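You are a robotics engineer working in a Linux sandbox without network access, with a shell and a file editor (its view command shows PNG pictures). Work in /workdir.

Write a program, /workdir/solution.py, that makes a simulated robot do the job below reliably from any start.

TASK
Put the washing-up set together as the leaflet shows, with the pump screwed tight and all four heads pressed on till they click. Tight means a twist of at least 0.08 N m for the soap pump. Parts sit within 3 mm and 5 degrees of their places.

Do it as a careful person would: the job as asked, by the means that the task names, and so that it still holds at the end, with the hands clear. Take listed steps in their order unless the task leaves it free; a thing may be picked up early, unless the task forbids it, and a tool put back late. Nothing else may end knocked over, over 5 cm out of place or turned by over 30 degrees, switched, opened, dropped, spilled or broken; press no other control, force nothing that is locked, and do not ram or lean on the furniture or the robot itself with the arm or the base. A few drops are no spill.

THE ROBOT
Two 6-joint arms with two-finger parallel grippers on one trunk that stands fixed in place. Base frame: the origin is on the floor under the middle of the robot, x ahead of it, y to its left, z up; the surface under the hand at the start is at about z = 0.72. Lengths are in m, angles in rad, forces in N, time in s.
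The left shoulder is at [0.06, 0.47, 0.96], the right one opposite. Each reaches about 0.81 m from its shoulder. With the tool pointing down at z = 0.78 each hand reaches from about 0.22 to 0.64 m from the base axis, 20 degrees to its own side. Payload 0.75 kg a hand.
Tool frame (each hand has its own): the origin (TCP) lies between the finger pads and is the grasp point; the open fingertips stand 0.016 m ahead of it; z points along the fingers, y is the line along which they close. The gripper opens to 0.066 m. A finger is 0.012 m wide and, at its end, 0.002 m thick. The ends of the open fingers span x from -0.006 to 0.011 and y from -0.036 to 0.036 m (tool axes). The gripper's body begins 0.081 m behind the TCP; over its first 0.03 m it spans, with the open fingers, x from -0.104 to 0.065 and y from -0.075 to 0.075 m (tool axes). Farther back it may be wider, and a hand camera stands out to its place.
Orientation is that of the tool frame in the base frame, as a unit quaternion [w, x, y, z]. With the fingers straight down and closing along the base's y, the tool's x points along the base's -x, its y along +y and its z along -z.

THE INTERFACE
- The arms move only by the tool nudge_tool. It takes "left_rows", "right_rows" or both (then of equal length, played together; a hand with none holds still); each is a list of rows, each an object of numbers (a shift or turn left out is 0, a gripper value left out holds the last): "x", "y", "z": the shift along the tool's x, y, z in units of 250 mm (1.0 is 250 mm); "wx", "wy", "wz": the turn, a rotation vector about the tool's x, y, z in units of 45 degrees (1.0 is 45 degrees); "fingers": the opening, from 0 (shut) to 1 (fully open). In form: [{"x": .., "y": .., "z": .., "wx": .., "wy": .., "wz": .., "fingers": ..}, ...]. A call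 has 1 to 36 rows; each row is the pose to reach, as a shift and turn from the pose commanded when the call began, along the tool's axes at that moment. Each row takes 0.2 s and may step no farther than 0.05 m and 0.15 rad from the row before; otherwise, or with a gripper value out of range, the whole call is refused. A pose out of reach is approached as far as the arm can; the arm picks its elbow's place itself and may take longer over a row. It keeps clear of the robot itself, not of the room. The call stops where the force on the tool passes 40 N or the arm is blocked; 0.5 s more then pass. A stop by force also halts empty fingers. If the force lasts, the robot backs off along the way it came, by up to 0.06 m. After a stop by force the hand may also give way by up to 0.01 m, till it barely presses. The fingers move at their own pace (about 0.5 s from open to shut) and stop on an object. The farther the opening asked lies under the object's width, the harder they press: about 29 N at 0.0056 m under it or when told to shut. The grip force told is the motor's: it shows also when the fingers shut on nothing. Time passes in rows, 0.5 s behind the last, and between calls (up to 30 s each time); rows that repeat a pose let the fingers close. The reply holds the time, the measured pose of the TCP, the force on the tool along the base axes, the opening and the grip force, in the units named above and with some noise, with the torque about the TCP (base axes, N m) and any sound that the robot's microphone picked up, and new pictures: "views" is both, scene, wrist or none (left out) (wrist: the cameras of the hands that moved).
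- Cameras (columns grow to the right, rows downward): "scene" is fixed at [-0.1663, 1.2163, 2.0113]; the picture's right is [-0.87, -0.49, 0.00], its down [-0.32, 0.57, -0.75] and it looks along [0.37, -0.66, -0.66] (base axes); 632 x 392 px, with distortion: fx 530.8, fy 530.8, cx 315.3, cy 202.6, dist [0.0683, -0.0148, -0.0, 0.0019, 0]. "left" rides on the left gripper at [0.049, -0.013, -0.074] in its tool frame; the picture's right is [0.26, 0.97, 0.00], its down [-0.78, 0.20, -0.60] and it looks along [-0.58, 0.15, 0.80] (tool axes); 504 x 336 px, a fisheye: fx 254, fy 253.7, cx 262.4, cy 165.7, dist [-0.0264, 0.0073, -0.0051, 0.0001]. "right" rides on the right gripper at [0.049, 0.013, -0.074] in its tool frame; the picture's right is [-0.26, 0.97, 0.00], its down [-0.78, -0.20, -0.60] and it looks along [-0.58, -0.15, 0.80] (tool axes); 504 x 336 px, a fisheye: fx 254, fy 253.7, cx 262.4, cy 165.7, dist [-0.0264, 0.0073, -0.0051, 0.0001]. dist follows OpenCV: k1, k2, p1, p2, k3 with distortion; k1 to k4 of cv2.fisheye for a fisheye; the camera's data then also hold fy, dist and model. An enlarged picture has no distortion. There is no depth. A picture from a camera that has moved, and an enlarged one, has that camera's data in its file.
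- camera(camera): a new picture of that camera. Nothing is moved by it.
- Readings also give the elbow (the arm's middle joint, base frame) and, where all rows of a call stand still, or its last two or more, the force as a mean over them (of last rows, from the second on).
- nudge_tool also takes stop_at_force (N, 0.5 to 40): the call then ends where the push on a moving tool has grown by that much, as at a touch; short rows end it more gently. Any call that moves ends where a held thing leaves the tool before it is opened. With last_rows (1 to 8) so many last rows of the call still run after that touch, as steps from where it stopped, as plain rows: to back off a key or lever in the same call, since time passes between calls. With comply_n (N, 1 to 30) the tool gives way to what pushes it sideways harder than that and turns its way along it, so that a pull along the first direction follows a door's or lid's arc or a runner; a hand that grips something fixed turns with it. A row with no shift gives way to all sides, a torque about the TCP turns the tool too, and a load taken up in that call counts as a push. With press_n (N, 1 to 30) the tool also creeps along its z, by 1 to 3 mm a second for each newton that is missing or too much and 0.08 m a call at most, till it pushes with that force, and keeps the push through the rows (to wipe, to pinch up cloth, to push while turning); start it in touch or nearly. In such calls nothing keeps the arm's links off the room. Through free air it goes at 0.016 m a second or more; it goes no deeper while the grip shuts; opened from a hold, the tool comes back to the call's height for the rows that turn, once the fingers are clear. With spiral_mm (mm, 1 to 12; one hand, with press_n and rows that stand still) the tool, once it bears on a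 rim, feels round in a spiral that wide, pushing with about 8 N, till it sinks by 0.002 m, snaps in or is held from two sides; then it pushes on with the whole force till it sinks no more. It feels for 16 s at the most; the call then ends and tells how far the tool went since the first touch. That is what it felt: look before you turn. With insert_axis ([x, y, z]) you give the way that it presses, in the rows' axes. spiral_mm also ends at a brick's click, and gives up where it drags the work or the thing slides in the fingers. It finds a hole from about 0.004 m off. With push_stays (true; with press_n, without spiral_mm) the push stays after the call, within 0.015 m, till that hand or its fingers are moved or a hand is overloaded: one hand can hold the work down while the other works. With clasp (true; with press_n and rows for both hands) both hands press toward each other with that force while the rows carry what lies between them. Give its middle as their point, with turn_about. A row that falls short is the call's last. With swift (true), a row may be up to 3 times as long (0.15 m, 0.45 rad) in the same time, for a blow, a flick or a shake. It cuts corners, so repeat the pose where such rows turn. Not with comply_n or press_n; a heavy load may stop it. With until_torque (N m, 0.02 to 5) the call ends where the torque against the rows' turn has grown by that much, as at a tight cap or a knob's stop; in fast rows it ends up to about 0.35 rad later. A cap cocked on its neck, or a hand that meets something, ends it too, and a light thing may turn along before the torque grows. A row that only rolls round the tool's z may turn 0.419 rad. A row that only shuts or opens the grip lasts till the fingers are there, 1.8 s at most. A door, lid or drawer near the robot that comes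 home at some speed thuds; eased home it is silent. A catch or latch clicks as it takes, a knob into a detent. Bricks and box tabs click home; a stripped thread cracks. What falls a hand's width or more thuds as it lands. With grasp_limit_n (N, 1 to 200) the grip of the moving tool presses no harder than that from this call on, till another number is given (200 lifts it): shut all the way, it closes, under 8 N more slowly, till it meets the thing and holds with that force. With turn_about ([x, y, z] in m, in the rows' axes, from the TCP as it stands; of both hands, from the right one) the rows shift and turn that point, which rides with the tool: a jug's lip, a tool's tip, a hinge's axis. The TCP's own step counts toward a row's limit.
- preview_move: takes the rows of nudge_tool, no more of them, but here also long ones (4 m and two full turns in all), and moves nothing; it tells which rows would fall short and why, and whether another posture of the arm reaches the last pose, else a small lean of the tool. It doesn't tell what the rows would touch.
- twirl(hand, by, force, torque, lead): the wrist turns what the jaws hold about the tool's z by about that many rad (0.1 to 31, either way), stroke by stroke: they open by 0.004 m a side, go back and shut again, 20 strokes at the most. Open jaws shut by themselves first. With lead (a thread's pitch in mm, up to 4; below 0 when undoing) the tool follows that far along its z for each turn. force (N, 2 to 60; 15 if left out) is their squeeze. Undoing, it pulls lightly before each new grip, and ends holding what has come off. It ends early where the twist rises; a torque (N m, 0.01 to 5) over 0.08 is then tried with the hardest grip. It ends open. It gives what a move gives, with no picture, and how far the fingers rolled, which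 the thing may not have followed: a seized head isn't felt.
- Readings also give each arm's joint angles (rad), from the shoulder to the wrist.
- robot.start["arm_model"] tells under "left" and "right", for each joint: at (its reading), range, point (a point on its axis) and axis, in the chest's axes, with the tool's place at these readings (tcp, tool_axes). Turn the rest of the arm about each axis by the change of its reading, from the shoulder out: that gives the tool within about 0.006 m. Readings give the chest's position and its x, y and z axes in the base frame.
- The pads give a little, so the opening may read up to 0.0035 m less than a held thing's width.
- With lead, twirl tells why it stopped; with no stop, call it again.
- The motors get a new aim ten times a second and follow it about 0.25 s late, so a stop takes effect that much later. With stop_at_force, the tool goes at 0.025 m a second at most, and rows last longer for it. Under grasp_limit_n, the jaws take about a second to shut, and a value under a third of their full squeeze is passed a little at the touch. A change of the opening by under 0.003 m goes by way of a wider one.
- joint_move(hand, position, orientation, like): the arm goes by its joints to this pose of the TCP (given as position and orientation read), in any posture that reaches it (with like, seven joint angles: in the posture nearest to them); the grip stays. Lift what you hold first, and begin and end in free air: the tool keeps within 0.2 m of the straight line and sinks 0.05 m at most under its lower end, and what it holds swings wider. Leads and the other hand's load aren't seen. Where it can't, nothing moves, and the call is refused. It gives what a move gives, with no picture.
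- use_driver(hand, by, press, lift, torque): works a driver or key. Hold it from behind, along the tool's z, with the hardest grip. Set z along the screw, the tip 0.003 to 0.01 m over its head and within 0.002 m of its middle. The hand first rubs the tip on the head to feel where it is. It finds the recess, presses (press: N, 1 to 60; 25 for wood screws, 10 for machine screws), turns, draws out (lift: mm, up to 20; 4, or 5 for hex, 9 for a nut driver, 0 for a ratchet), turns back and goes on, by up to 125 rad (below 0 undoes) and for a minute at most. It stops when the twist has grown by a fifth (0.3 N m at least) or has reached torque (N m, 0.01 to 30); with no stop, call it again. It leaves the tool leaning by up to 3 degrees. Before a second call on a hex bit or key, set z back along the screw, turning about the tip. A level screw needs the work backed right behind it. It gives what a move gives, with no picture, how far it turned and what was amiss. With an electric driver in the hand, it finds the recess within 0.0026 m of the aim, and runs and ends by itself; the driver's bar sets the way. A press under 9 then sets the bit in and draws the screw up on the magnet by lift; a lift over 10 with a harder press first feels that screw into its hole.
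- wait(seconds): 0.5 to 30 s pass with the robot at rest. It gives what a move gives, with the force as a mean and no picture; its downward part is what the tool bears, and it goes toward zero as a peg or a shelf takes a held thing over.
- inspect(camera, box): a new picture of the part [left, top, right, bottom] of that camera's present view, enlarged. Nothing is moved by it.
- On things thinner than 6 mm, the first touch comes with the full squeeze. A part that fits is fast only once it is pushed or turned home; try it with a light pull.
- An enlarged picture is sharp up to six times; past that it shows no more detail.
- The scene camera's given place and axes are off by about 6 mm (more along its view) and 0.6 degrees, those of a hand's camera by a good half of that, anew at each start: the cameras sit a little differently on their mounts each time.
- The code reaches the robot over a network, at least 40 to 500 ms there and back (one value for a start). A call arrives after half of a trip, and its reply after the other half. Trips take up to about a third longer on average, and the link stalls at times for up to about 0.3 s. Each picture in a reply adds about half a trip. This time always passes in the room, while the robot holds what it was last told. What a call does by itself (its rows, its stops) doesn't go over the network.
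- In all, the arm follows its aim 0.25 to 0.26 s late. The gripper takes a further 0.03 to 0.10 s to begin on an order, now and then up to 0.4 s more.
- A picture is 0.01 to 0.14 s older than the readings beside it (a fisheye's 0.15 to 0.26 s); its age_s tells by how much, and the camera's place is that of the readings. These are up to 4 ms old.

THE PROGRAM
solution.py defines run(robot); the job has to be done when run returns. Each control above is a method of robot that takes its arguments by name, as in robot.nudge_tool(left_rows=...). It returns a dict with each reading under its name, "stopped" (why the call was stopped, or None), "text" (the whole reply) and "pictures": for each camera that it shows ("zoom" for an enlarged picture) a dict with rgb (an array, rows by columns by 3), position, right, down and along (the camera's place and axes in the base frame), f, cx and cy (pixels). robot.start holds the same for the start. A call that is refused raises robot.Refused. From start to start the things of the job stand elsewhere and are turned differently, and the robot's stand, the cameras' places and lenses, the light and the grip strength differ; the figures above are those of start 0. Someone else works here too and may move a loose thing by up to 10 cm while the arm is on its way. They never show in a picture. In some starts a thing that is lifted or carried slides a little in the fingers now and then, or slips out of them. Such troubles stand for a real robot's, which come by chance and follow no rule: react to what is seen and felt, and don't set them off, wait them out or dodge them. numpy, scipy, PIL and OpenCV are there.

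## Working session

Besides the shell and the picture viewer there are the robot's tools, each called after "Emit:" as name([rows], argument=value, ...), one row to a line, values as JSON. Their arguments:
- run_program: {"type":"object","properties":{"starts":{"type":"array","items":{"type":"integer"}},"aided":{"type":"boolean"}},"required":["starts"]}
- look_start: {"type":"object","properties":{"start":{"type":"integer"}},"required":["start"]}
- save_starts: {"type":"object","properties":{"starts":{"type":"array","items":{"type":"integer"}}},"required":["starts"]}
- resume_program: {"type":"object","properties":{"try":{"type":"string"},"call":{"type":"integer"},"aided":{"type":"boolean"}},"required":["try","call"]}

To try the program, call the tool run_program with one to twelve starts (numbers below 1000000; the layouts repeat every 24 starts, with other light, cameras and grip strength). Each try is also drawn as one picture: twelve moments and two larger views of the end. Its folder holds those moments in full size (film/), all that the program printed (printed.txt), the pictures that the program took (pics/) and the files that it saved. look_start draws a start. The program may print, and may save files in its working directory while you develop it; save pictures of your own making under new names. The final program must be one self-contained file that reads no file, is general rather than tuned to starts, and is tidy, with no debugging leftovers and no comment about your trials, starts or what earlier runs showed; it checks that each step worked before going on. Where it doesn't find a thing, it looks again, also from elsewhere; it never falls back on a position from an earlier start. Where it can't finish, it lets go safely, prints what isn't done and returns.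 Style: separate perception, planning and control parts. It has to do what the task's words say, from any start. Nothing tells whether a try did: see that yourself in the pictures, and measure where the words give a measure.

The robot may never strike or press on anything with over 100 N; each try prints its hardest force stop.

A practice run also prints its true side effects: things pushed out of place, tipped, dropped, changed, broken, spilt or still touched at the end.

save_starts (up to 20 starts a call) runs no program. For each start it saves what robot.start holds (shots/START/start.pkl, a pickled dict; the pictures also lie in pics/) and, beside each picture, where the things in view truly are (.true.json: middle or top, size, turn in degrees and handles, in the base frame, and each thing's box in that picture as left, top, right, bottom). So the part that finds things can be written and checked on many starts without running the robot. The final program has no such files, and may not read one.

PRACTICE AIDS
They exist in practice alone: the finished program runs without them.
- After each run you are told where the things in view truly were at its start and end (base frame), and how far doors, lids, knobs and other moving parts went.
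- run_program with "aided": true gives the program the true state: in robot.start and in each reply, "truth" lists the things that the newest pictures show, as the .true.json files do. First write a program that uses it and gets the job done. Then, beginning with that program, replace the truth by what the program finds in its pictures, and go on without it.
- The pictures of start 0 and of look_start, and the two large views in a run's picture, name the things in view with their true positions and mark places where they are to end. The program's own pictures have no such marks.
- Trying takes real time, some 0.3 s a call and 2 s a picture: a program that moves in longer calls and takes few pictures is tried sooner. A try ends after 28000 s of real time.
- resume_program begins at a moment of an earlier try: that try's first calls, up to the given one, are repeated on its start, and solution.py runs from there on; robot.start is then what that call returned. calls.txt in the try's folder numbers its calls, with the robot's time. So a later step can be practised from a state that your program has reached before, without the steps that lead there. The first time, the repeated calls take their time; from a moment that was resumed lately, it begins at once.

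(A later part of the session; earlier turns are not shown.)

View /workdir/tmp/a.png

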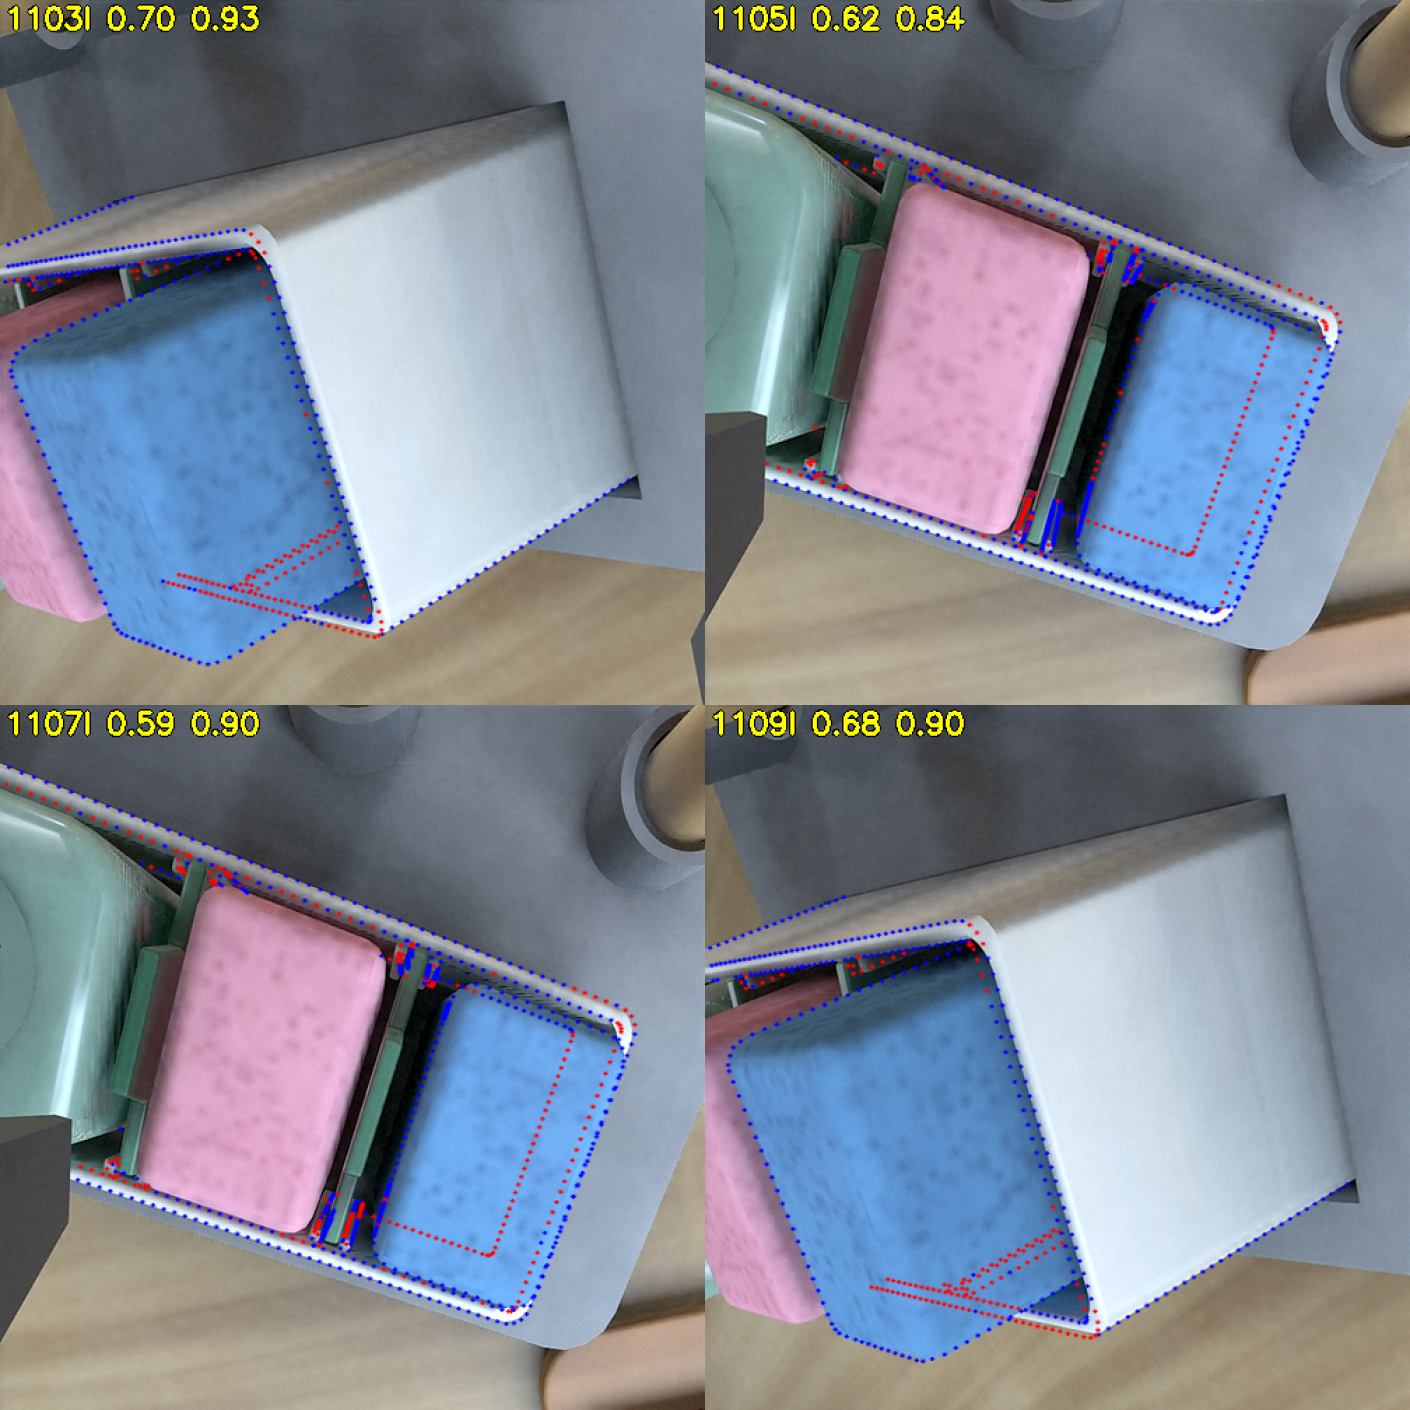

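```bash
cd /workdir && ls src && wc -l src/*.py && cat src/g_world.py
```

```text
a_geometry.py
b_shape.py
c_parts.py
d_arm.py
e_belief.py
f_vision.py
g_world.py
h_finding.py
i_routes.py
j_grasps.py
k_motion.py
l_scout.py
m_hands.py
n_fitting.py
o_job.py
   130 src/a_geometry.py
   128 src/b_shape.py
   251 src/c_parts.py
    84 src/d_arm.py
    96 src/e_belief.py
   288 src/f_vision.py
   255 src/g_world.py
   210 src/h_finding.py
   256 src/i_routes.py
   327 src/j_grasps.py
   205 src/k_motion.py
   178 src/l_scout.py
   187 src/m_hands.py
   191 src/n_fitting.py
   263 src/o_job.py
  3049 total


class World:
    """Where the arms truly are and where the things are, as far as it has been seen."""

    SLACK = spread(0.3, 0.08)
    SHAKE = spread(0.08, 0.03)
    LINK_ERRORS = (spread(3, (0.4, 0.4, 1.1)), spread(0.4, (0.12, 0.6, 0.12)), spread(0.4, (0.12, 0.7, 0.12)),
                   spread(0.4, (0.12, 0.12, 3)), spread(0.3, (0.12, 2, 0.12)), spread(0.7, (0.12, 0.12, 3)))

    def __init__(self, start):
        self.belief = Belief()
        self.known = set()
        self.readings, self.joints, self.openings, self.held = {}, {}, {}, {}
        for side, arm in ARMS.items():
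            parent = None
            for k, error in enumerate(self.LINK_ERRORS):
                self.belief.place(f"{side} link {k}", parent, np.eye(4) if k else shift(*arm.shoulder), error)
                parent = f"{side} link {k}"
            self.belief.place(arm.tool, parent, np.eye(4), self.SLACK)
            self.belief.place(arm.camera, arm.tool, arm.mount, spread((3.5, 3, 4.5), 0.35))
        self.read(start)

    def read(self, reply):
        for side in ARMS:
            w, x, y, z = reply[f"{side}_orientation"]
            self.set_reading(side, pose(Rotation.from_quat([x, y, z, w]).as_matrix(), reply[f"{side}_position"]))
            self.openings[side] = reply[f"{side}_gripper_width"]

    def set_reading(self, side, reading):
        arm = ARMS[side]
        joints = arm.solve(reading)
        way = norm(joints - self.joints.get(side, joints))
        self.readings[side], self.joints[side] = reading, joints
        for k, step in enumerate(arm.steps(joints)):
            self.belief.nodes[f"{side} link {k}"].onward = step
        self.belief.fade(arm.tool, np.exp(-way / 0.5), self.SLACK)

    def tool(self, side):
        return self.belief.pose(ARMS[side].tool)

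    def mount(self, side):
        return self.belief.nodes[ARMS[side].camera].local

    def tool_at(self, side, joints):
        """Where the tool truly is at these joint readings."""
        tool = np.eye(4)
        for k, step in enumerate(ARMS[side].steps(joints)):
            tool = tool @ self.belief.nodes[f"{side} link {k}"].local @ step
        return tool @ self.belief.nodes[ARMS[side].tool].local

    def joints_for(self, side, tool):
        """What the joints read when the tool truly has this pose."""
        arm, reading = ARMS[side], tool
        for _ in range(3):
            joints = arm.solve(reading)
            reading = arm.forward(joints) @ inverse(self.tool_at(side, joints)) @ tool
        return arm.solve(reading)

    def pose(self, part):
        return self.belief.pose(part.name)

    def middle(self, part):
        return apply(self.pose(part), part.shape.middle)

    def table_middle(self):
        """Midway between the boards; until they are seen, the walls are taken to be near."""
        if {BEECH, WALNUT} <= self.known:
            return (self.pose(BEECH) + self.pose(WALNUT))[:2, 3] / 2
        return np.array([0.55, 0.0])

    def on_table(self, points, margin=0.0):
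        """Whether points are over the open table top."""
        x, y = np.moveaxis(points[..., :2] - self.table_middle(), -1, 0)
        by_leaflet = (x > LEAFLET_FOOT + 8 * MM - margin) & (np.abs(y) < LEAFLET_HALF_WIDTH + margin)
        return ((points[..., 0] > BASE_FRONT + margin) & (x < TABLE_BACK - margin)
                & (np.abs(y) < TABLE_HALF_WIDTH - margin) & ~by_leaflet)

    def floor(self, points):
        """The height of the table, a board or the stand's slab under points."""
        height = np.full(points.shape[:-1], TABLE)
        for slab in self.known & set(THICKNESSES):
            height += THICKNESSES[slab] * (slab.distance_beside(self.pose(slab), points) == 0)
        return height

    def gap(self, part, at):
        """How far a part at this pose floats over the table, a board or what stands on the stand."""
        points = apply(at, part.spots[0])
        gap = (points[:, 2] - self.floor(points)).min()
        if gap > 8 * MM:
            props = [apply(self.pose(prop), prop.spots[0]) for prop in {STAND, *self.riders(STAND)} - {part}]
            gap = min(gap, 6 * MM + cKDTree(np.vstack(props)).query(points, distance_upper_bound=gap)[0].min())
        return gap

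    def is_perched(self, part):
        """Whether a round part lies so near a board's edge that a jolt would send it rolling."""
        at = self.pose(part)
        return (not part.fold and abs(at[2, 2]) < 0.7 and apply(at, part.telling_points)[:, 2].min() > TABLE + 3 * MM
                and np.ptp(self.floor(circle_about(apply(at, part.mark), 20 * MM))) > 0)

    def seated_pose(self, seat):
        """Where the part is to be; one that sits on the round pump faces as the holder does."""
        below = self.pose(seat.on)
        if seat.on is PUMP:
            below = pose(rot_between(UP, below[:3, 2]) @ rot_z(yaw_of(self.pose(HOLDER))), below[:3, 3])
        return below @ pose(rot_z(seat.turn * DEG), np.array(seat.place) * MM)

    def misfit(self, seat):
        """How far a part's middle is from its place, and by what angle it is turned from it."""
        at = self.pose(seat.part)
        goal = seat.part.nearest_like(self.seated_pose(seat), at)
        return norm(apply(goal, seat.part.shape.middle) - self.middle(seat.part)), norm(twist_between(at, goal)[3:])

    def put(self, part, local, covariance, parent=None):
        self.belief.place(part.name, parent, local, covariance)
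        self.known.add(part)

    def settle(self, seat, height=0.0):
        """A part that is let go in its seat stands upright there; only a loose one can be off the middle."""
        local, loose = inverse(self.pose(seat.on)) @ self.pose(seat.part), seat.joint == "loose"
        place = np.array(seat.place) * MM + UP * height
        if loose:
            place[:2] = local[:2, 3]
        play = 1.5 if loose else 0.3
        self.put(seat.part, pose(rot_between(local[:3, 2], UP) @ local[:3, :3], place),
                 spread((play, play, 0.3 if loose else 1.2), (0.4, 0.4, 2.5)), seat.on.name)

    def relabel(self, part, at):
        """Take the part to have another of the poses that look the same."""
        node = self.belief.nodes[part.name]
        node.local = node.local @ inverse(self.pose(part)) @ at

    def in_seat(self, seat):
        return seat.part in self.known and self.belief.nodes[seat.part.name].parent == seat.on.name

    def forget(self, part):
        """The part is no longer where it was; its old place is kept as a hint for the search."""
        self.belief.attach(part.name, None)
        self.known.discard(part)

    def jump(self, part):
        """How a part may have moved unseen: slid between the fingertips, or been nudged where it stands."""
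        side = self.holder_of(part)
        if part is STAND:
            return spread((2, 2, 0.05), (0.02, 0.02, 2))
        if self.belief.nodes[part.name].parent == HOLDER.name:
            return spread((2, 2, 0.7), (0.3, 0.3, 4))
        if side is None:
            return spread(2, 3)
        pinch = self.tool(side) @ shift(*PINCH_POINT)
        into = carry_twist(pinch[:3, 3], self.pose(part)[:3, 3]) @ both(pinch[:3, :3])
        return into @ spread((2.5, 0.6, 2.5), (2, 5, 2)) @ into.T

    def riders(self, part):
        """All that has been fitted onto a part."""
        first = [other for other in THINGS if other in self.known and self.belief.nodes[other.name].parent == part.name]
        return first + [rider for other in first for rider in self.riders(other)]

    def holder_of(self, part):
        return next((side for side, held in self.held.items() if held is part), None)

    def shapes(self, without=()):
        return [(part.shape, self.pose(part)) for part in THINGS if part in self.known and part not in without]

    def hands(self):
        return [item for side, arm in ARMS.items() for item in arm.hand_shapes(self.tool(side), self.openings[side])]


class Eyes:
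    """Takes pictures with the hands' cameras and brings the world's poses in line with them."""

    WIDE = (140, 0, 385, 245)
    FINGERTIPS = (130, 60, 395, 280)

    def __init__(self, robot, world):
        self.robot, self.world = robot, world
        self.lenses = {side: robot.start["pictures"][side] for side in ARMS}
        self.offsets = {side: [] for side in ARMS}

    def shoot(self, side, box):
        picture = self.robot.inspect(camera=side, box=[int(edge) for edge in box])["pictures"]["zoom"]
        world, arm = self.world, ARMS[side]
        reading = camera_pose(picture) @ inverse(arm.mount)
        self.offsets[side].append(world.readings[side][:3, 3] - reading[:3, 3])
        world.set_reading(side, shift(*np.median(self.offsets[side], axis=0)) @ reading)
        world.belief.place("picture", arm.camera, np.eye(4), world.SHAKE)
        return View(picture, world.belief.pose("picture"), world.hands(), side, world.joints[side])

    def revise(self, view):
        """Bring the pose of an earlier view in line with what is known about the arm by now."""
        tool = self.world.tool_at(view.side, view.joints)
        view.pose, view.hands = tool @ self.world.mount(view.side), ARMS[view.side].hand_shapes(tool, FULL_OPENING)

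    def box_around(self, side, points, margin):
        """The part of the fisheye's picture that holds the points, with a margin in metres."""
        lens = self.lenses[side]
        local = apply(inverse(self.world.belief.pose(ARMS[side].camera)), points)
        pixels = unit(local[:, :2]) * angle_between(local, UP)[:, None] * lens["f"] + [lens["cx"], lens["cy"]]
        low, high = pixels.min(axis=0), pixels.max(axis=0)
        half = np.clip((high - low).max() / 2 + margin / norm(local, axis=1).mean() * lens["f"], 55, 150)
        centre = np.clip((low + high) / 2, half, np.array(lens["rgb"].shape[1::-1]) - 1 - half)
        return np.r_[centre - half, centre + half]

    def follow(self, view, name, shape, blockers, clarity, jump=None):
        """Match a shape in the newest view; a good match corrects the belief.

        A jump is the covariance of a move that it may have made; that is believed if it fits clearly better.
        """
        belief, taken = self.world.belief, np.zeros((6, 6))
        guess, doubt = belief.pose(name), belief.doubt(name, "picture")
        fit = Matcher([view], shape, guess, doubt, blockers).fit()
        for times, unless in () if jump is None else ((1, 0.9), (9, clarity + 0.15)):
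            if fit.quality < unless:
                other = Matcher([view], shape, guess, doubt + times * jump, blockers).fit()
                colours = [colour_agreement([(view, blockers)], shape, found.pose)[0] for found in (fit, other)]
                flattery = np.interp(other.length / shape.radius, (1, 4), (0.25, 0.08))
                if other.quality > fit.quality + flattery and colours[1] > 0.85 * colours[0]:
                    fit, taken = other, times * jump
        if fit.quality >= clarity:
            belief.loosen(name, taken)
            belief.measure(name, "picture", fit.twist, fit.information)
            view.pose, view.hands = belief.pose("picture"), self.world.hands()
        return fit

    def track(self, view, part, jump=None):
        return self.follow(view, part.name, part.shape, self.world.shapes([part]), part.clarity, jump).quality

    def look_at_fingers(self, side):
        view = self.shoot(side, self.FINGERTIPS)
        view.hands = []
        self.follow(view, ARMS[side].tool, OPEN_FINGERTIPS, [], 0.5)

    def look(self, side, *parts, focus=None):
        """Take a picture of the parts and say of each whether it was about where it was expected."""
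        world = self.world
        if focus is None:
            focus = np.vstack([apply(world.pose(part), part.shape.corners) for part in parts])
        doubt = max(np.trace(world.belief.doubt(part.name, ARMS[side].camera)[:3, :3]) for part in parts)
        view = self.shoot(side, self.box_around(side, focus, 10 * MM + 1.5 * np.sqrt(doubt)))
        return [self.track(view, part, world.jump(part)) >= part.clarity or self._bristles_show(view, part)
                for part in parts]

    def is_hidden(self, side, part):
        """Whether other things stand between a hand's camera and the part at its fingertips."""
        world = self.world
        points = apply(world.pose(part), part.spots[0][::4])
        nearest = points[np.argsort(norm(points - apply(world.tool(side), PINCH_POINT), axis=1))[:len(points) // 4]]
        return in_sight(world.belief.pose(ARMS[side].camera)[:3, 3], nearest, world.shapes([part])).mean() < 0.35

    def _bristles_show(self, view, part):
        """Seen from its bristles a brush has hardly a sharp edge, and is known by its looks alone."""
        at, blockers = self.world.pose(part), self.world.shapes([part])
        outline = Outline(view, part.shape, at, blockers)
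        return ("bristle" in part.telling_colours and outline.lengths.sum() < 30 * MM * outline.scale
                and colour_agreement([(view, blockers)], part.shape, at)[0] > 0.1)
```

```bash
cd /workdir && cat src/f_vision.py | sed -n 1,200p
```

```text
def camera_pose(picture):
    axes = np.array([picture["right"], picture["down"], picture["along"]]).T
    return pose(Rotation.from_matrix(axes).as_matrix(), picture["position"])


def blur(image, sigma):
    return cv2.GaussianBlur(image, (0, 0), sigma)


def sample(image, pixels, shrunk=1):
    """The values at an array of pixel places, in an image shrunk so many times; zero outside it."""
    flat = ((pixels.reshape(-1, pixels.shape[-2], 2) + 0.5) / shrunk - 0.5).astype(np.float32)
    values = cv2.remap(image, np.clip(flat, -2, 9999), None, cv2.INTER_LINEAR)
    return values.reshape(pixels.shape[:-1] + image.shape[2:])


def shrink(image, times):
    return image if times == 1 else cv2.resize(image, None, fx=1 / times, fy=1 / times, interpolation=cv2.INTER_AREA)


class View:
    """One enlarged picture, free of distortion, and where it was taken from."""

    CONTRAST = 0.025
    OPPONENTS = np.array([[1 / 3, 1 / 3, 1 / 3], [1.2, -1.2, 0], [0.5, 0.5, -1]], np.float32)
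    HUES = np.array([[0.58, 0.23, -0.81], [0.81, -1.39, 0.58], [1 / 3, 1 / 3, 1 / 3]], np.float32)

    def __init__(self, picture, at, hands, side=None, joints=None):
        self.rgb, self.focal = np.asarray(picture["rgb"]), picture["f"]
        self.centre = np.array([picture["cx"], picture["cy"]])
        self.size = np.array(self.rgb.shape[1::-1])
        self.pose, self.hands, self.side, self.joints = at, hands, side, joints
        self._maps = {}

    @property
    def eye(self):
        return self.pose[:3, 3]

    def project(self, points):
        """Pixel places and depths of points in the base frame."""
        local = (points - self.eye) @ self.pose[:3, :3]
        depth = np.maximum(local[..., 2:], 1e-4)
        return local[..., :2] / depth * self.focal + self.centre, depth

    def pixels_on_table(self, length):
        """About how long a length on the table looks."""
        return length * self.focal * max(-self.pose[2, 2], 0.5) / max(self.eye[2] - TABLE, 0.1)

    def frames(self, points):
        pixels = self.project(points)[0]
        return np.all((pixels > 3) & (pixels < self.size - 4), axis=-1)

    def shows(self, points, blockers):
        """Which points lie in the picture with neither a hand nor a blocker before them."""
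        seen = self.frames(points)
        seen[seen] = in_sight(self.eye, points[seen], self.hands + blockers)
        return seen

    @cached_property
    def edges(self):
        """Colour gradients in double-angle form, and their energy, relative to the brightness."""
        image = blur(self.rgb.astype(np.float32), 0.9)
        light = blur(image.mean(axis=2), 6) + 0.25 * image.mean() + 1
        channels = cv2.transform(image, self.OPPONENTS)
        gx, gy = (cv2.Sobel(channels, -1, *order, scale=1 / 8) for order in ((1, 0), (0, 1)))
        xx, yy, xy = (np.einsum("ijk,ijk->ij", a, b) / light ** 2 for a, b in ((gx, gx), (gy, gy), (gx, gy)))
        return np.dstack([xx - yy, 2 * xy, xx + yy]).astype(np.float32)

    def edges_at(self, pixels, width):
        """Edge directions smeared over so many pixels; a lone edge peaks near one."""
        shrunk = width / 1.5
        if width not in self._maps:
            directions = shrink(self.edges[..., :2] / (self.edges[..., 2:] + self.CONTRAST ** 2), shrunk)
            self._maps[width] = blur(directions, 1.5) * np.float32(np.hypot(1, shrunk))
        return sample(self._maps[width], pixels, shrunk)

    @cached_property
    def looks(self):
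        """Warmth, tint, brightness against the surroundings and roughness, at a third of the size."""
        logs = np.log(shrink(self.rgb.astype(np.float32), 3) + 4)
        warmth, tint, light = cv2.split(cv2.transform(logs, self.HUES))
        xx, xy, energy = cv2.split(blur(shrink(self.edges, 3), 1))
        scale = self.pixels_on_table(1 * MM)
        roughness = np.log(max(scale, 1) * np.maximum(energy - np.hypot(xx, xy), 1e-8)) / 2
        return np.dstack([warmth, tint, light - blur(light, 14 * scale), roughness])

    @cached_property
    def clutter(self):
        """Near one on strong edges and near zero on bare wood, at a third of the size."""
        return 1 - 1 / (1 + (shrink(self.edges[..., 2], 3) / (2 * self.CONTRAST) ** 2) ** 2)

    def _density(self, colour):
        mean, deviation = np.array(LOOKS[colour], np.float32)
        return (1 + np.sum(((self.looks - mean) / deviation) ** 2, axis=2) / 8) ** -6 / deviation.prod()

    def likeness(self, colour):
        """For each pixel the chance that it shows this colour rather than the table or a board."""
        if colour not in self._maps:
            ground = sum(weight * self._density(wood) for wood, weight in GROUND.items() if wood != colour) + 15
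            self._maps[colour] = 1 - ground / (ground + self._density(colour))
        return self._maps[colour]

    def uncovered(self, shapes):
        """A map that is one where none of the shapes shows, at a third of the size."""
        mask = np.ones(self.looks.shape[:2], np.float32)
        for shape, at in shapes:
            pixels, depth = self.project(apply(at, shape.corners))
            pixels = pixels[depth[:, 0] > 10 * MM]
            if len(pixels) > 2:
                cv2.fillConvexPoly(mask, cv2.convexHull((pixels / 3).astype(np.int32)), 0)
        return cv2.erode(mask, np.ones((3, 3)))

    def free_memory(self):
        self._maps.clear()
        vars(self).pop("edges", None)


def in_sight(eye, points, blockers):
    """Which points are hidden neither by the robot's own base nor by a blocker."""
    rays = points - eye
    seen = (eye[0] > BASE_FRONT) | ((BASE_FRONT - eye[0]) * rays[:, 2] > (BASE_TOP - eye[2]) * rays[:, 0])
    for shape, at in blockers:
        back = inverse(at)
        seen[seen] = ~shape.hides(apply(back, eye), apply(back, points[seen]))
    return seen


def colour_agreement(sights, shape, at, shifts=np.zeros((1, 3))):
    """How well the views show a shape's colours at a pose, after each of the shifts."""
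    points, normals, colours = (values[::3] for values in shape.spots)
    points, normals = apply(at, points), normals @ at[:3, :3].T
    found = {}
    for view, blockers in sights:
        seen = np.sum(normals * unit(view.eye - points), axis=1) > 0.3
        seen[seen] = view.shows(points[seen], [(shape, at)] + blockers)
        for colour in set(colours[seen]):
            pixels = view.project(points[seen & (colours == colour)] + shifts[:, None])[0]
            found.setdefault(colour, []).append(sample(view.likeness(colour), pixels, 3))
    found = [np.hstack(values) for values in found.values()]
    weights = np.sqrt([values.shape[1] for values in found])
    logs = (weight * np.log(values.mean(axis=1) + 0.02) for weight, values in zip(weights, found))
    return np.exp(sum(logs, np.full(len(shifts), -2.0)) / (weights.sum() + 0.5))


def doubled(normals):
    return np.stack([normals[:, 0] ** 2 - normals[:, 1] ** 2, 2 * normals[:, 0] * normals[:, 1]], axis=1)


class Outline:
    """The edges of a shape that one view shows when the shape is at about a given pose."""

    def __init__(self, view, shape, at, blockers, most=2000):
        self.view = view
        index = shape.edges_facing(apply(inverse(at), view.eye))
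        index = index[shape.edge_sharp[index]]
        stride = 1 + len(index) // most
        index = index[::stride]
        self.index = index[view.shows(apply(at, shape.edge_points[index]), [(shape, at)] + blockers)]
        self.points, self.steps = shape.edge_points[self.index], shape.edge_steps[self.index] * stride
        self.put(at)

    def put(self, at):
        """Project the edges at this pose, and work out how their pixels move with it."""
        view, points = self.view, apply(at, self.points)
        self.pixels, depth = view.project(points)
        along = view.project(points + self.steps @ at[:3, :3].T)[0] - self.pixels
        self.lengths, self.normals = norm(along, axis=1), unit(along)[:, ::-1] * [1, -1]
        slide = (view.focal * view.pose[:3, :2].T
                 - (self.pixels - view.centre)[..., None] * view.pose[:3, 2]) / depth[..., None]
        self.flow = np.concatenate([slide, np.cross((points - at[:3, 3])[:, None], slide)], axis=2)
        self.scale = view.focal / np.median(depth) if len(depth) else 1.0

    def score(self, twists, width, count=120):
        """How well the smeared edges of the picture agree after each of many small twists."""
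        share = (np.arange(count) + 0.5) / count * self.lengths.sum()
        some = np.searchsorted(np.cumsum(self.lengths), share)
        pixels = self.pixels[some] + (twists @ self.flow[some].reshape(-1, 6).T).reshape(len(twists), -1, 2)
        found = self.view.edges_at(pixels, width)
        return np.clip(np.einsum("ijk,jk->ij", found, doubled(self.normals[some])), -0.2, 1).mean(axis=1)

    def match(self, reach):
        """For each edge point the way along its normal to an edge of the picture, and a weight."""
        reach = int(max(reach, 0.8 * MM * self.scale))
        offsets = np.arange(-reach - 1, reach + 2.0)
        found = sample(self.view.edges, self.pixels[:, None] + self.normals[:, None] * offsets[:, None])
        strength = np.sqrt(np.maximum(np.einsum("ijk,ik->ij", found[..., :2], doubled(self.normals)), 0))
        before, here, after = strength[:, :-2], strength[:, 1:-1], strength[:, 2:]
        peak = (here > before) & (here >= after)
        way = offsets[1:-1] + np.where(peak, (before - after) / np.minimum(2 * (before - 2 * here + after), -1e-9), 0)
        weight = peak * here ** 2 / (here ** 2 + View.CONTRAST ** 2) * np.exp(-2 * (way / reach) ** 2)
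        best = np.arange(len(way)), weight.argmax(axis=1)
        return way[best], weight[best]


@dataclass
class Fit:
    pose: np.ndarray
    quality: float = 0.0                # the share of the expected edges that the pictures show
```

```bash
cd /workdir && cat src/o_job.py; sed -n 95,178p src/l_scout.py
```

```text
# ======================================================================================
# Control: the job
# ======================================================================================

class Job:
    """Works through the leaflet."""

    DETOUR = 2.0
    CENTRED = 1.4 * MM, 3 * DEG         # a part just put in a roomy seat is set right if it is farther off its place
    NEAR = 2.4 * MM, 4 * DEG            # the same for any other part
    ASTRAY = 9 * MM, 25 * DEG           # a part that is farther off is not in its seat at all

    def __init__(self, robot):
        self.world = World(robot.start)
        self.eyes, self.motion = Eyes(robot, self.world), Motion(robot, self.world)
        self.scout = Scout(self.world, self.eyes, self.motion)
        self.hands = Hands(self.world, self.eyes, self.motion)
        self.fitter = Fitter(self.world, self.eyes, self.motion, self.scout, self.hands)
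        self.screwer = Screwer(self.world, self.eyes, self.motion, self.hands)
        self.to_do, self.tries_in_hand = list(LEAFLET), 0

    def work(self):
        for part in self.attempt(self.scout.take_stock, tries=3):
            with suppress(Trouble):
                self.attempt(self.scout.locate, part, tries=1)
        for part in LOOSE:
            with suppress(Trouble):
                self.attempt(self.secure, part, tries=2)
        self.attempt(self.bring_stand_near)
        for seat in LEAFLET:
            self.complete(seat)
            self.to_do.remove(seat)
            if seat.part is BLOCKS["pink"] or not self.to_do:
                self.review()

    def complete(self, seat):
        self.attempt(self.fit, seat, tries=8, then=self.check_stand)
        if seat.joint == "screw":
            self.attempt(self.tighten, seat, then=self.check_stand)
        if seat.part in (PUMP, PUMP_HEAD):
            self.inspect(SEATS[DISPENSER], self.CENTRED)
        elif seat.joint == "loose":
            self.attempt(self.set_right, seat, self.CENTRED if seat.roomy else self.NEAR, then=self.check_stand)

    def review(self):
        for seat in LEAFLET:
            if seat.roomy and seat not in self.to_do:
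                self.inspect(seat, self.NEAR)

    def inspect(self, seat, limit):
        """See to a part that later steps may have nudged."""
        self.attempt(self.scout.check, seat)
        self.attempt(self.set_right, seat, limit, then=self.check_stand)

    def attempt(self, action, *arguments, tries=5, then=None):
        """Do something; after each trouble get clear, do what is to be done then, and begin again."""
        for count in range(tries):
            try:
                if count and then:
                    then()
                return action(*arguments)
            except Trouble as trouble:
                print(f"Trouble: {trouble}.")
                self.recover()
                if count == tries - 1:
                    raise

    def recover(self):
        """Get the hands into free air, with whatever they still hold."""
        world, hands = self.world, self.hands
        for side in sorted(hands.grasps, key=lambda s: s in world.held):
            part = world.held.get(side)
            with suppress(Trouble):
                if part and not hands.is_empty(side):
                    points = apply(world.pose(part), part.spots[0])
                    sunk = (Relief(world).layers[Relief.cells(points)][:, 4] - points[:, 2]).max()
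                    self.motion.relax(side)
                    self.motion.rise(side, max(sunk + 20 * MM, 0))
                else:
                    if part:
                        world.forget(part)
                    hands.let_go(side)

    def finish(self):
        """Put down what is still in a hand, and take the hands away."""
        for part in list(self.world.held.values()):
            with suppress(Trouble):
                self.attempt(self.clear_away, part, [self.world.pose(STAND)], tries=1)
        for side in [*ARMS, *ARMS]:
            with suppress(Trouble):
                self.motion.park(side)
        if self.to_do:
            print("Not done: " + ", ".join(f"{seat.part.name} on {seat.on.name}" for seat in self.to_do) + ".")
        else:
            print("The washing-up set is put together.")

    def secure(self, part):
        """Put a part that might roll off the table in a safe place."""
        world = self.world
        if part in world.known and (world.holder_of(part) or world.is_perched(part)):
            self.clear_away(part, stand_way(world, plan_stand(world)))

    def check_stand(self):
        """See that the stand is still there, and in reach."""
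        self.motion.park(*sorted(ARMS, key=lambda side: side in self.world.held))
        if self.world.held:
            self.scout.locate(STAND)
        else:
            self.bring_stand_near()

    def bring_stand_near(self):
        """Slide the stand to where both arms can work on it."""
        world = self.world
        self.scout.locate(STAND)
        for _ in range(4):
            goal = plan_stand(world)
            if norm(goal - world.pose(STAND)[:2, 3]) < 12 * MM:
                return
            strays = [part for part in LOOSE if part not in world.riders(STAND)]
            for part in in_stands_way(world, goal, strays, 28 * MM):
                self.attempt(self.clear_away, part, stand_way(world, goal))
            step = GraspPlanner(world, STAND, world.pose(STAND), 0, exact=False).drawing(stand_way(world, goal))
            if not step.side:
                return
            self.hands.slide_stand(step)
            self.scout.locate(STAND)

    def clear_away(self, part, keep_clear):
        if not self.world.holder_of(part):
            self.scout.locate(part)
        self.move_aside(part, *self.plan_aside(part, keep_clear))

    def plan_aside(self, part, keep_clear, for_sides=tuple(ARMS), tried=()):
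        places, costs = free_places(self.world, part, keep_clear, for_sides, tried)
        for grasps in (grasps_of, makeshift_grasps_of):
            planner = GraspPlanner(self.world, part, places, 30 * MM, False, grasps, costs)
            step = planner.picking(may_pass=False)
            if step.side:
                break
        return planner, step

    def move_aside(self, part, planner, step):
        if not self.world.holder_of(part):
            if not step.side:
                self.dislodge(part)
                raise Trouble(f"the {part.name} could not be gripped where it lay")
            self.hands.pick(part, step, planner.LIFT)
        side = self.world.holder_of(part)
        step = planner.placing(side, self.hands.grasp_of(side))
        if not step.side:
            step = planner.placing(side, self.hands.grasps[side])
        if not step.side:
            raise Trouble(f"there is no place to put the {part.name}")
        self.fitter.set_down(step.side, step.at)

    def dislodge(self, part):
        drag = plan_drag(self.world, part)
        if drag.side:
            self.hands.drag(part, drag)

    def fetch(self, seat):
        """Take the part up; one that lies awkwardly is first put in a better spot."""
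        world, part, spots = self.world, seat.part, []
        for detours in range(5):
            self.scout.locate(part)
            spots.append(world.middle(part))
            planner = GraspPlanner(world, part, world.seated_pose(seat), seat.hover)
            able = [side for side in ARMS if cheapest(planner.placings[side]).side]
            if not able:
                raise Trouble(f"no hand reaches the place of the {part.name}")
            step = planner.picking()
            if step.cost > self.DETOUR + 1.5 + 3 * detours:
                planner, aside = self.plan_aside(part, [world.pose(STAND)], able if detours else ARMS, spots[1:])
                if aside.cost + self.DETOUR <= step.cost:
                    self.move_aside(part, planner, aside)
                    continue
            return self.hands.pick(part, step, GraspPlanner.LIFT)
        raise Trouble(f"there is no good grip for the {part.name}")

    def fit(self, seat):
        """Get a part into its seat, from wherever it is by now; one that will not go in is taken up anew."""
        world = self.world
        if not world.in_seat(seat):
            if world.holder_of(seat.part) and self.tries_in_hand >= 3:
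                self.clear_away(seat.part, [world.pose(STAND)])
            if not world.holder_of(seat.part):
                self.tries_in_hand = 0
                self.fetch(seat)
            self.tries_in_hand += 1
            step = self.make_ready(seat)
            self.fitter.insert(step.side, seat, step.at)
        self.verify(seat)

    def make_ready(self, seat):
        """Plan how the held part goes in, and pass it to the other hand if that is better."""
        world, hands, side = self.world, self.hands, self.world.holder_of(seat.part)
        planner = GraspPlanner(world, seat.part, world.seated_pose(seat), seat.hover)
        step = Step()
        if self.eyes.look(side, seat.part)[0]:
            step = planner.placing(side, hands.grasp_of(side))
            passing = planner.passing(side, hands.grasp_of(side), step.cost)
            if passing.side:
                hands.hand_over(side, passing)
                step = planner.placing(passing.side, hands.grasp_of(passing.side))
        if not step.side:
            self.clear_away(seat.part, [world.pose(STAND)])
            raise Trouble(f"the {seat.part.name} could not be fitted as it was held")
        return step

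    def verify(self, seat):
        """Make sure that a part is in its seat, from where the cameras are or else from new viewpoints."""
        world, focus = self.world, self.scout.joint_of(seat)
        seen = sum(self.eyes.look(side, seat.on, seat.part, focus=focus)[1] for side in ARMS)
        if seen < 2:
            seen = self.scout.check(seat)
        astray = np.any(np.subtract(world.misfit(seat), (seat.proud * MM, 0)) > self.ASTRAY)
        if (astray or not seen) and seat.joint != "click":
            world.belief.attach(seat.part.name, None)
            raise Trouble(f"the {seat.part.name} is not in its place")

    def tighten(self, seat):
        if not self.world.in_seat(seat):
            self.fit(seat)
        step = self.screwer.plan()
        if not step.side:
            raise Trouble("the pump cannot be reached from above")
        self.screwer.screw(seat, step)
        self.scout.watch(step.side, seat)
        if self.world.misfit(seat)[0] > 4 * MM:
            raise Trouble("the pump is tight before it is all the way down")

    def set_right(self, seat, limit):
        """Take hold of a part that a second look too finds askew in its seat, and centre it."""
        world = self.world

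        def sits_right():
            return np.all(np.less(world.misfit(seat), limit))

        if not world.in_seat(seat):
            self.fit(seat)
        for _ in range(5):
            if sits_right() or self.scout.check(seat) and sits_right():
                return
            step = GraspPlanner(world, seat.part, world.pose(seat.part), 0).picking(0, may_pass=False)
            if not step.side:
                break
            self.hands.pick(seat.part, step, 0)
            self.fitter.adjust(step.side, seat)
            self.verify(seat)
        distance, angle = world.misfit(seat)
        print(f"The {seat.part.name} sits {distance / MM:.1f} mm and {angle / DEG:.1f} degrees from its place.")


def run(robot):
    job = Job(robot)
    try:
        job.work()
    except (Trouble, robot.Refused) as trouble:
        print(f"Giving up: {trouble}.")
    finally:
        job.finish()
        return side

    def locate(self, part):
        """Measure from close by how a part lies; search for it if it is not where it was."""
        world = self.world
        last = world.pose(part) if part.name in world.belief.nodes else None
        if part in world.known and self._measure(part, [Finder]):
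            return
        finders = [Finder, TumbleFinder] if part in LOOSE else [Finder]
        for near in [None] if last is None else [apply(last, part.mark), None]:
            world.known.discard(part)
            for at in self._candidates(part, finders, self._views_about(part, near), near):
                world.put(part, at, spread(4, 4))
                if self._measure(part, finders):
                    return
                world.known.discard(part)
        if last is not None:
            world.put(part, last, spread(4, 4))
        world.known.discard(part)
        raise Trouble(f"the {part.name} was not found")

    def _candidates(self, part, finders, views, near):
        """Poses that are worth a closer look, the likely ones first."""
        doubtful = []
        for finder in finders:
            at, score = finder(self.world, views).find(part, near, 0.2)
            if score > Finder.LIKELY:
                yield at
            elif score > Finder.FAINT:
                doubtful.append((at, score))
        yield from (at for at, _ in sorted(doubtful, key=lambda found: -found[1]))

    def _find(self, part, finders, views, near, reach):
        best = None, 0.0
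        for finder in finders:
            if best[1] < Finder.LIKELY:
                best = max(best, finder(self.world, views).find(part, near, reach), key=lambda found: found[1])
        return best

    def _measure(self, part, finders):
        world, eyes = self.world, self.eyes
        points, side = apply(world.pose(part), part.spots[0][::16]), self.free_side(world.middle(part))
        stops = self.circle(side, points, 0.14 + 1.3 * part.shape.radius, 35 * DEG, [part])
        views = [eyes.shoot(side, eyes.box_around(side, points, 30 * MM)) for _ in itertools.islice(stops, 2)]
        at, score = self._find(part, finders, views, apply(world.pose(part), part.mark), 40 * MM)
        if score < Finder.POSSIBLE:
            return False
        if part is STAND:
            world.put(STAND, pose(rot_z(yaw_of(at)), (*at[:2, 3], TABLE)), spread((4, 4, 0.1), (0.02, 0.02, 2)))
        else:
            world.put(part, inverse(views[-1].pose) @ at, spread(1.5, 2), "picture")
            world.belief.attach(part.name, None)
        return eyes.track(views[-1], part) + score > part.clarity + 0.45

    def _views_about(self, part, near):
        """Wide views of the surroundings of a place, or of the whole table if there is none."""
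        if near is not None:
            side, points = self.free_side(near), circle_about((*near[:2], TABLE + 20 * MM), 0.08)
            return [self.eyes.shoot(side, Eyes.WIDE) for _ in self.circle(side, points, 0.33, 25 * DEG, [part])]
        if self.world.held:
            return []
        self.motion.park(*ARMS)
        return self.survey()

    def joint_of(self, seat):
        """Points on a part and on what it goes on, about where the two meet."""
        world = self.world
        mouth = apply(world.seated_pose(seat), UP * seat.ledges[0] * MM)
        points = np.vstack([apply(world.pose(part), part.spots[0][::8]) for part in (seat.on, seat.part)])
        return points[norm(points - mouth, axis=1) < 90 * MM]

    def watch(self, side, seat, other_tools=()):
        """Measure a part against what it goes on, from two directions; tells how often each was seen."""
        points, seen = self.joint_of(seat), np.zeros(2, int)
        for _ in self.circle(side, points, 0.22, 55 * DEG, [seat.on, seat.part], other_tools):
            seen += self.eyes.look(side, seat.on, seat.part, focus=points)
            if seen.min() == 2:
                break
        return seen

    def check(self, seat):
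        """Have a free hand look at a part in its seat; tells how often it was seen."""
        self.world.belief.loosen(seat.part.name, 0.2 * self.world.jump(seat.part))
        return self.watch(self.free_side(self.world.middle(seat.part)), seat)[1]
```

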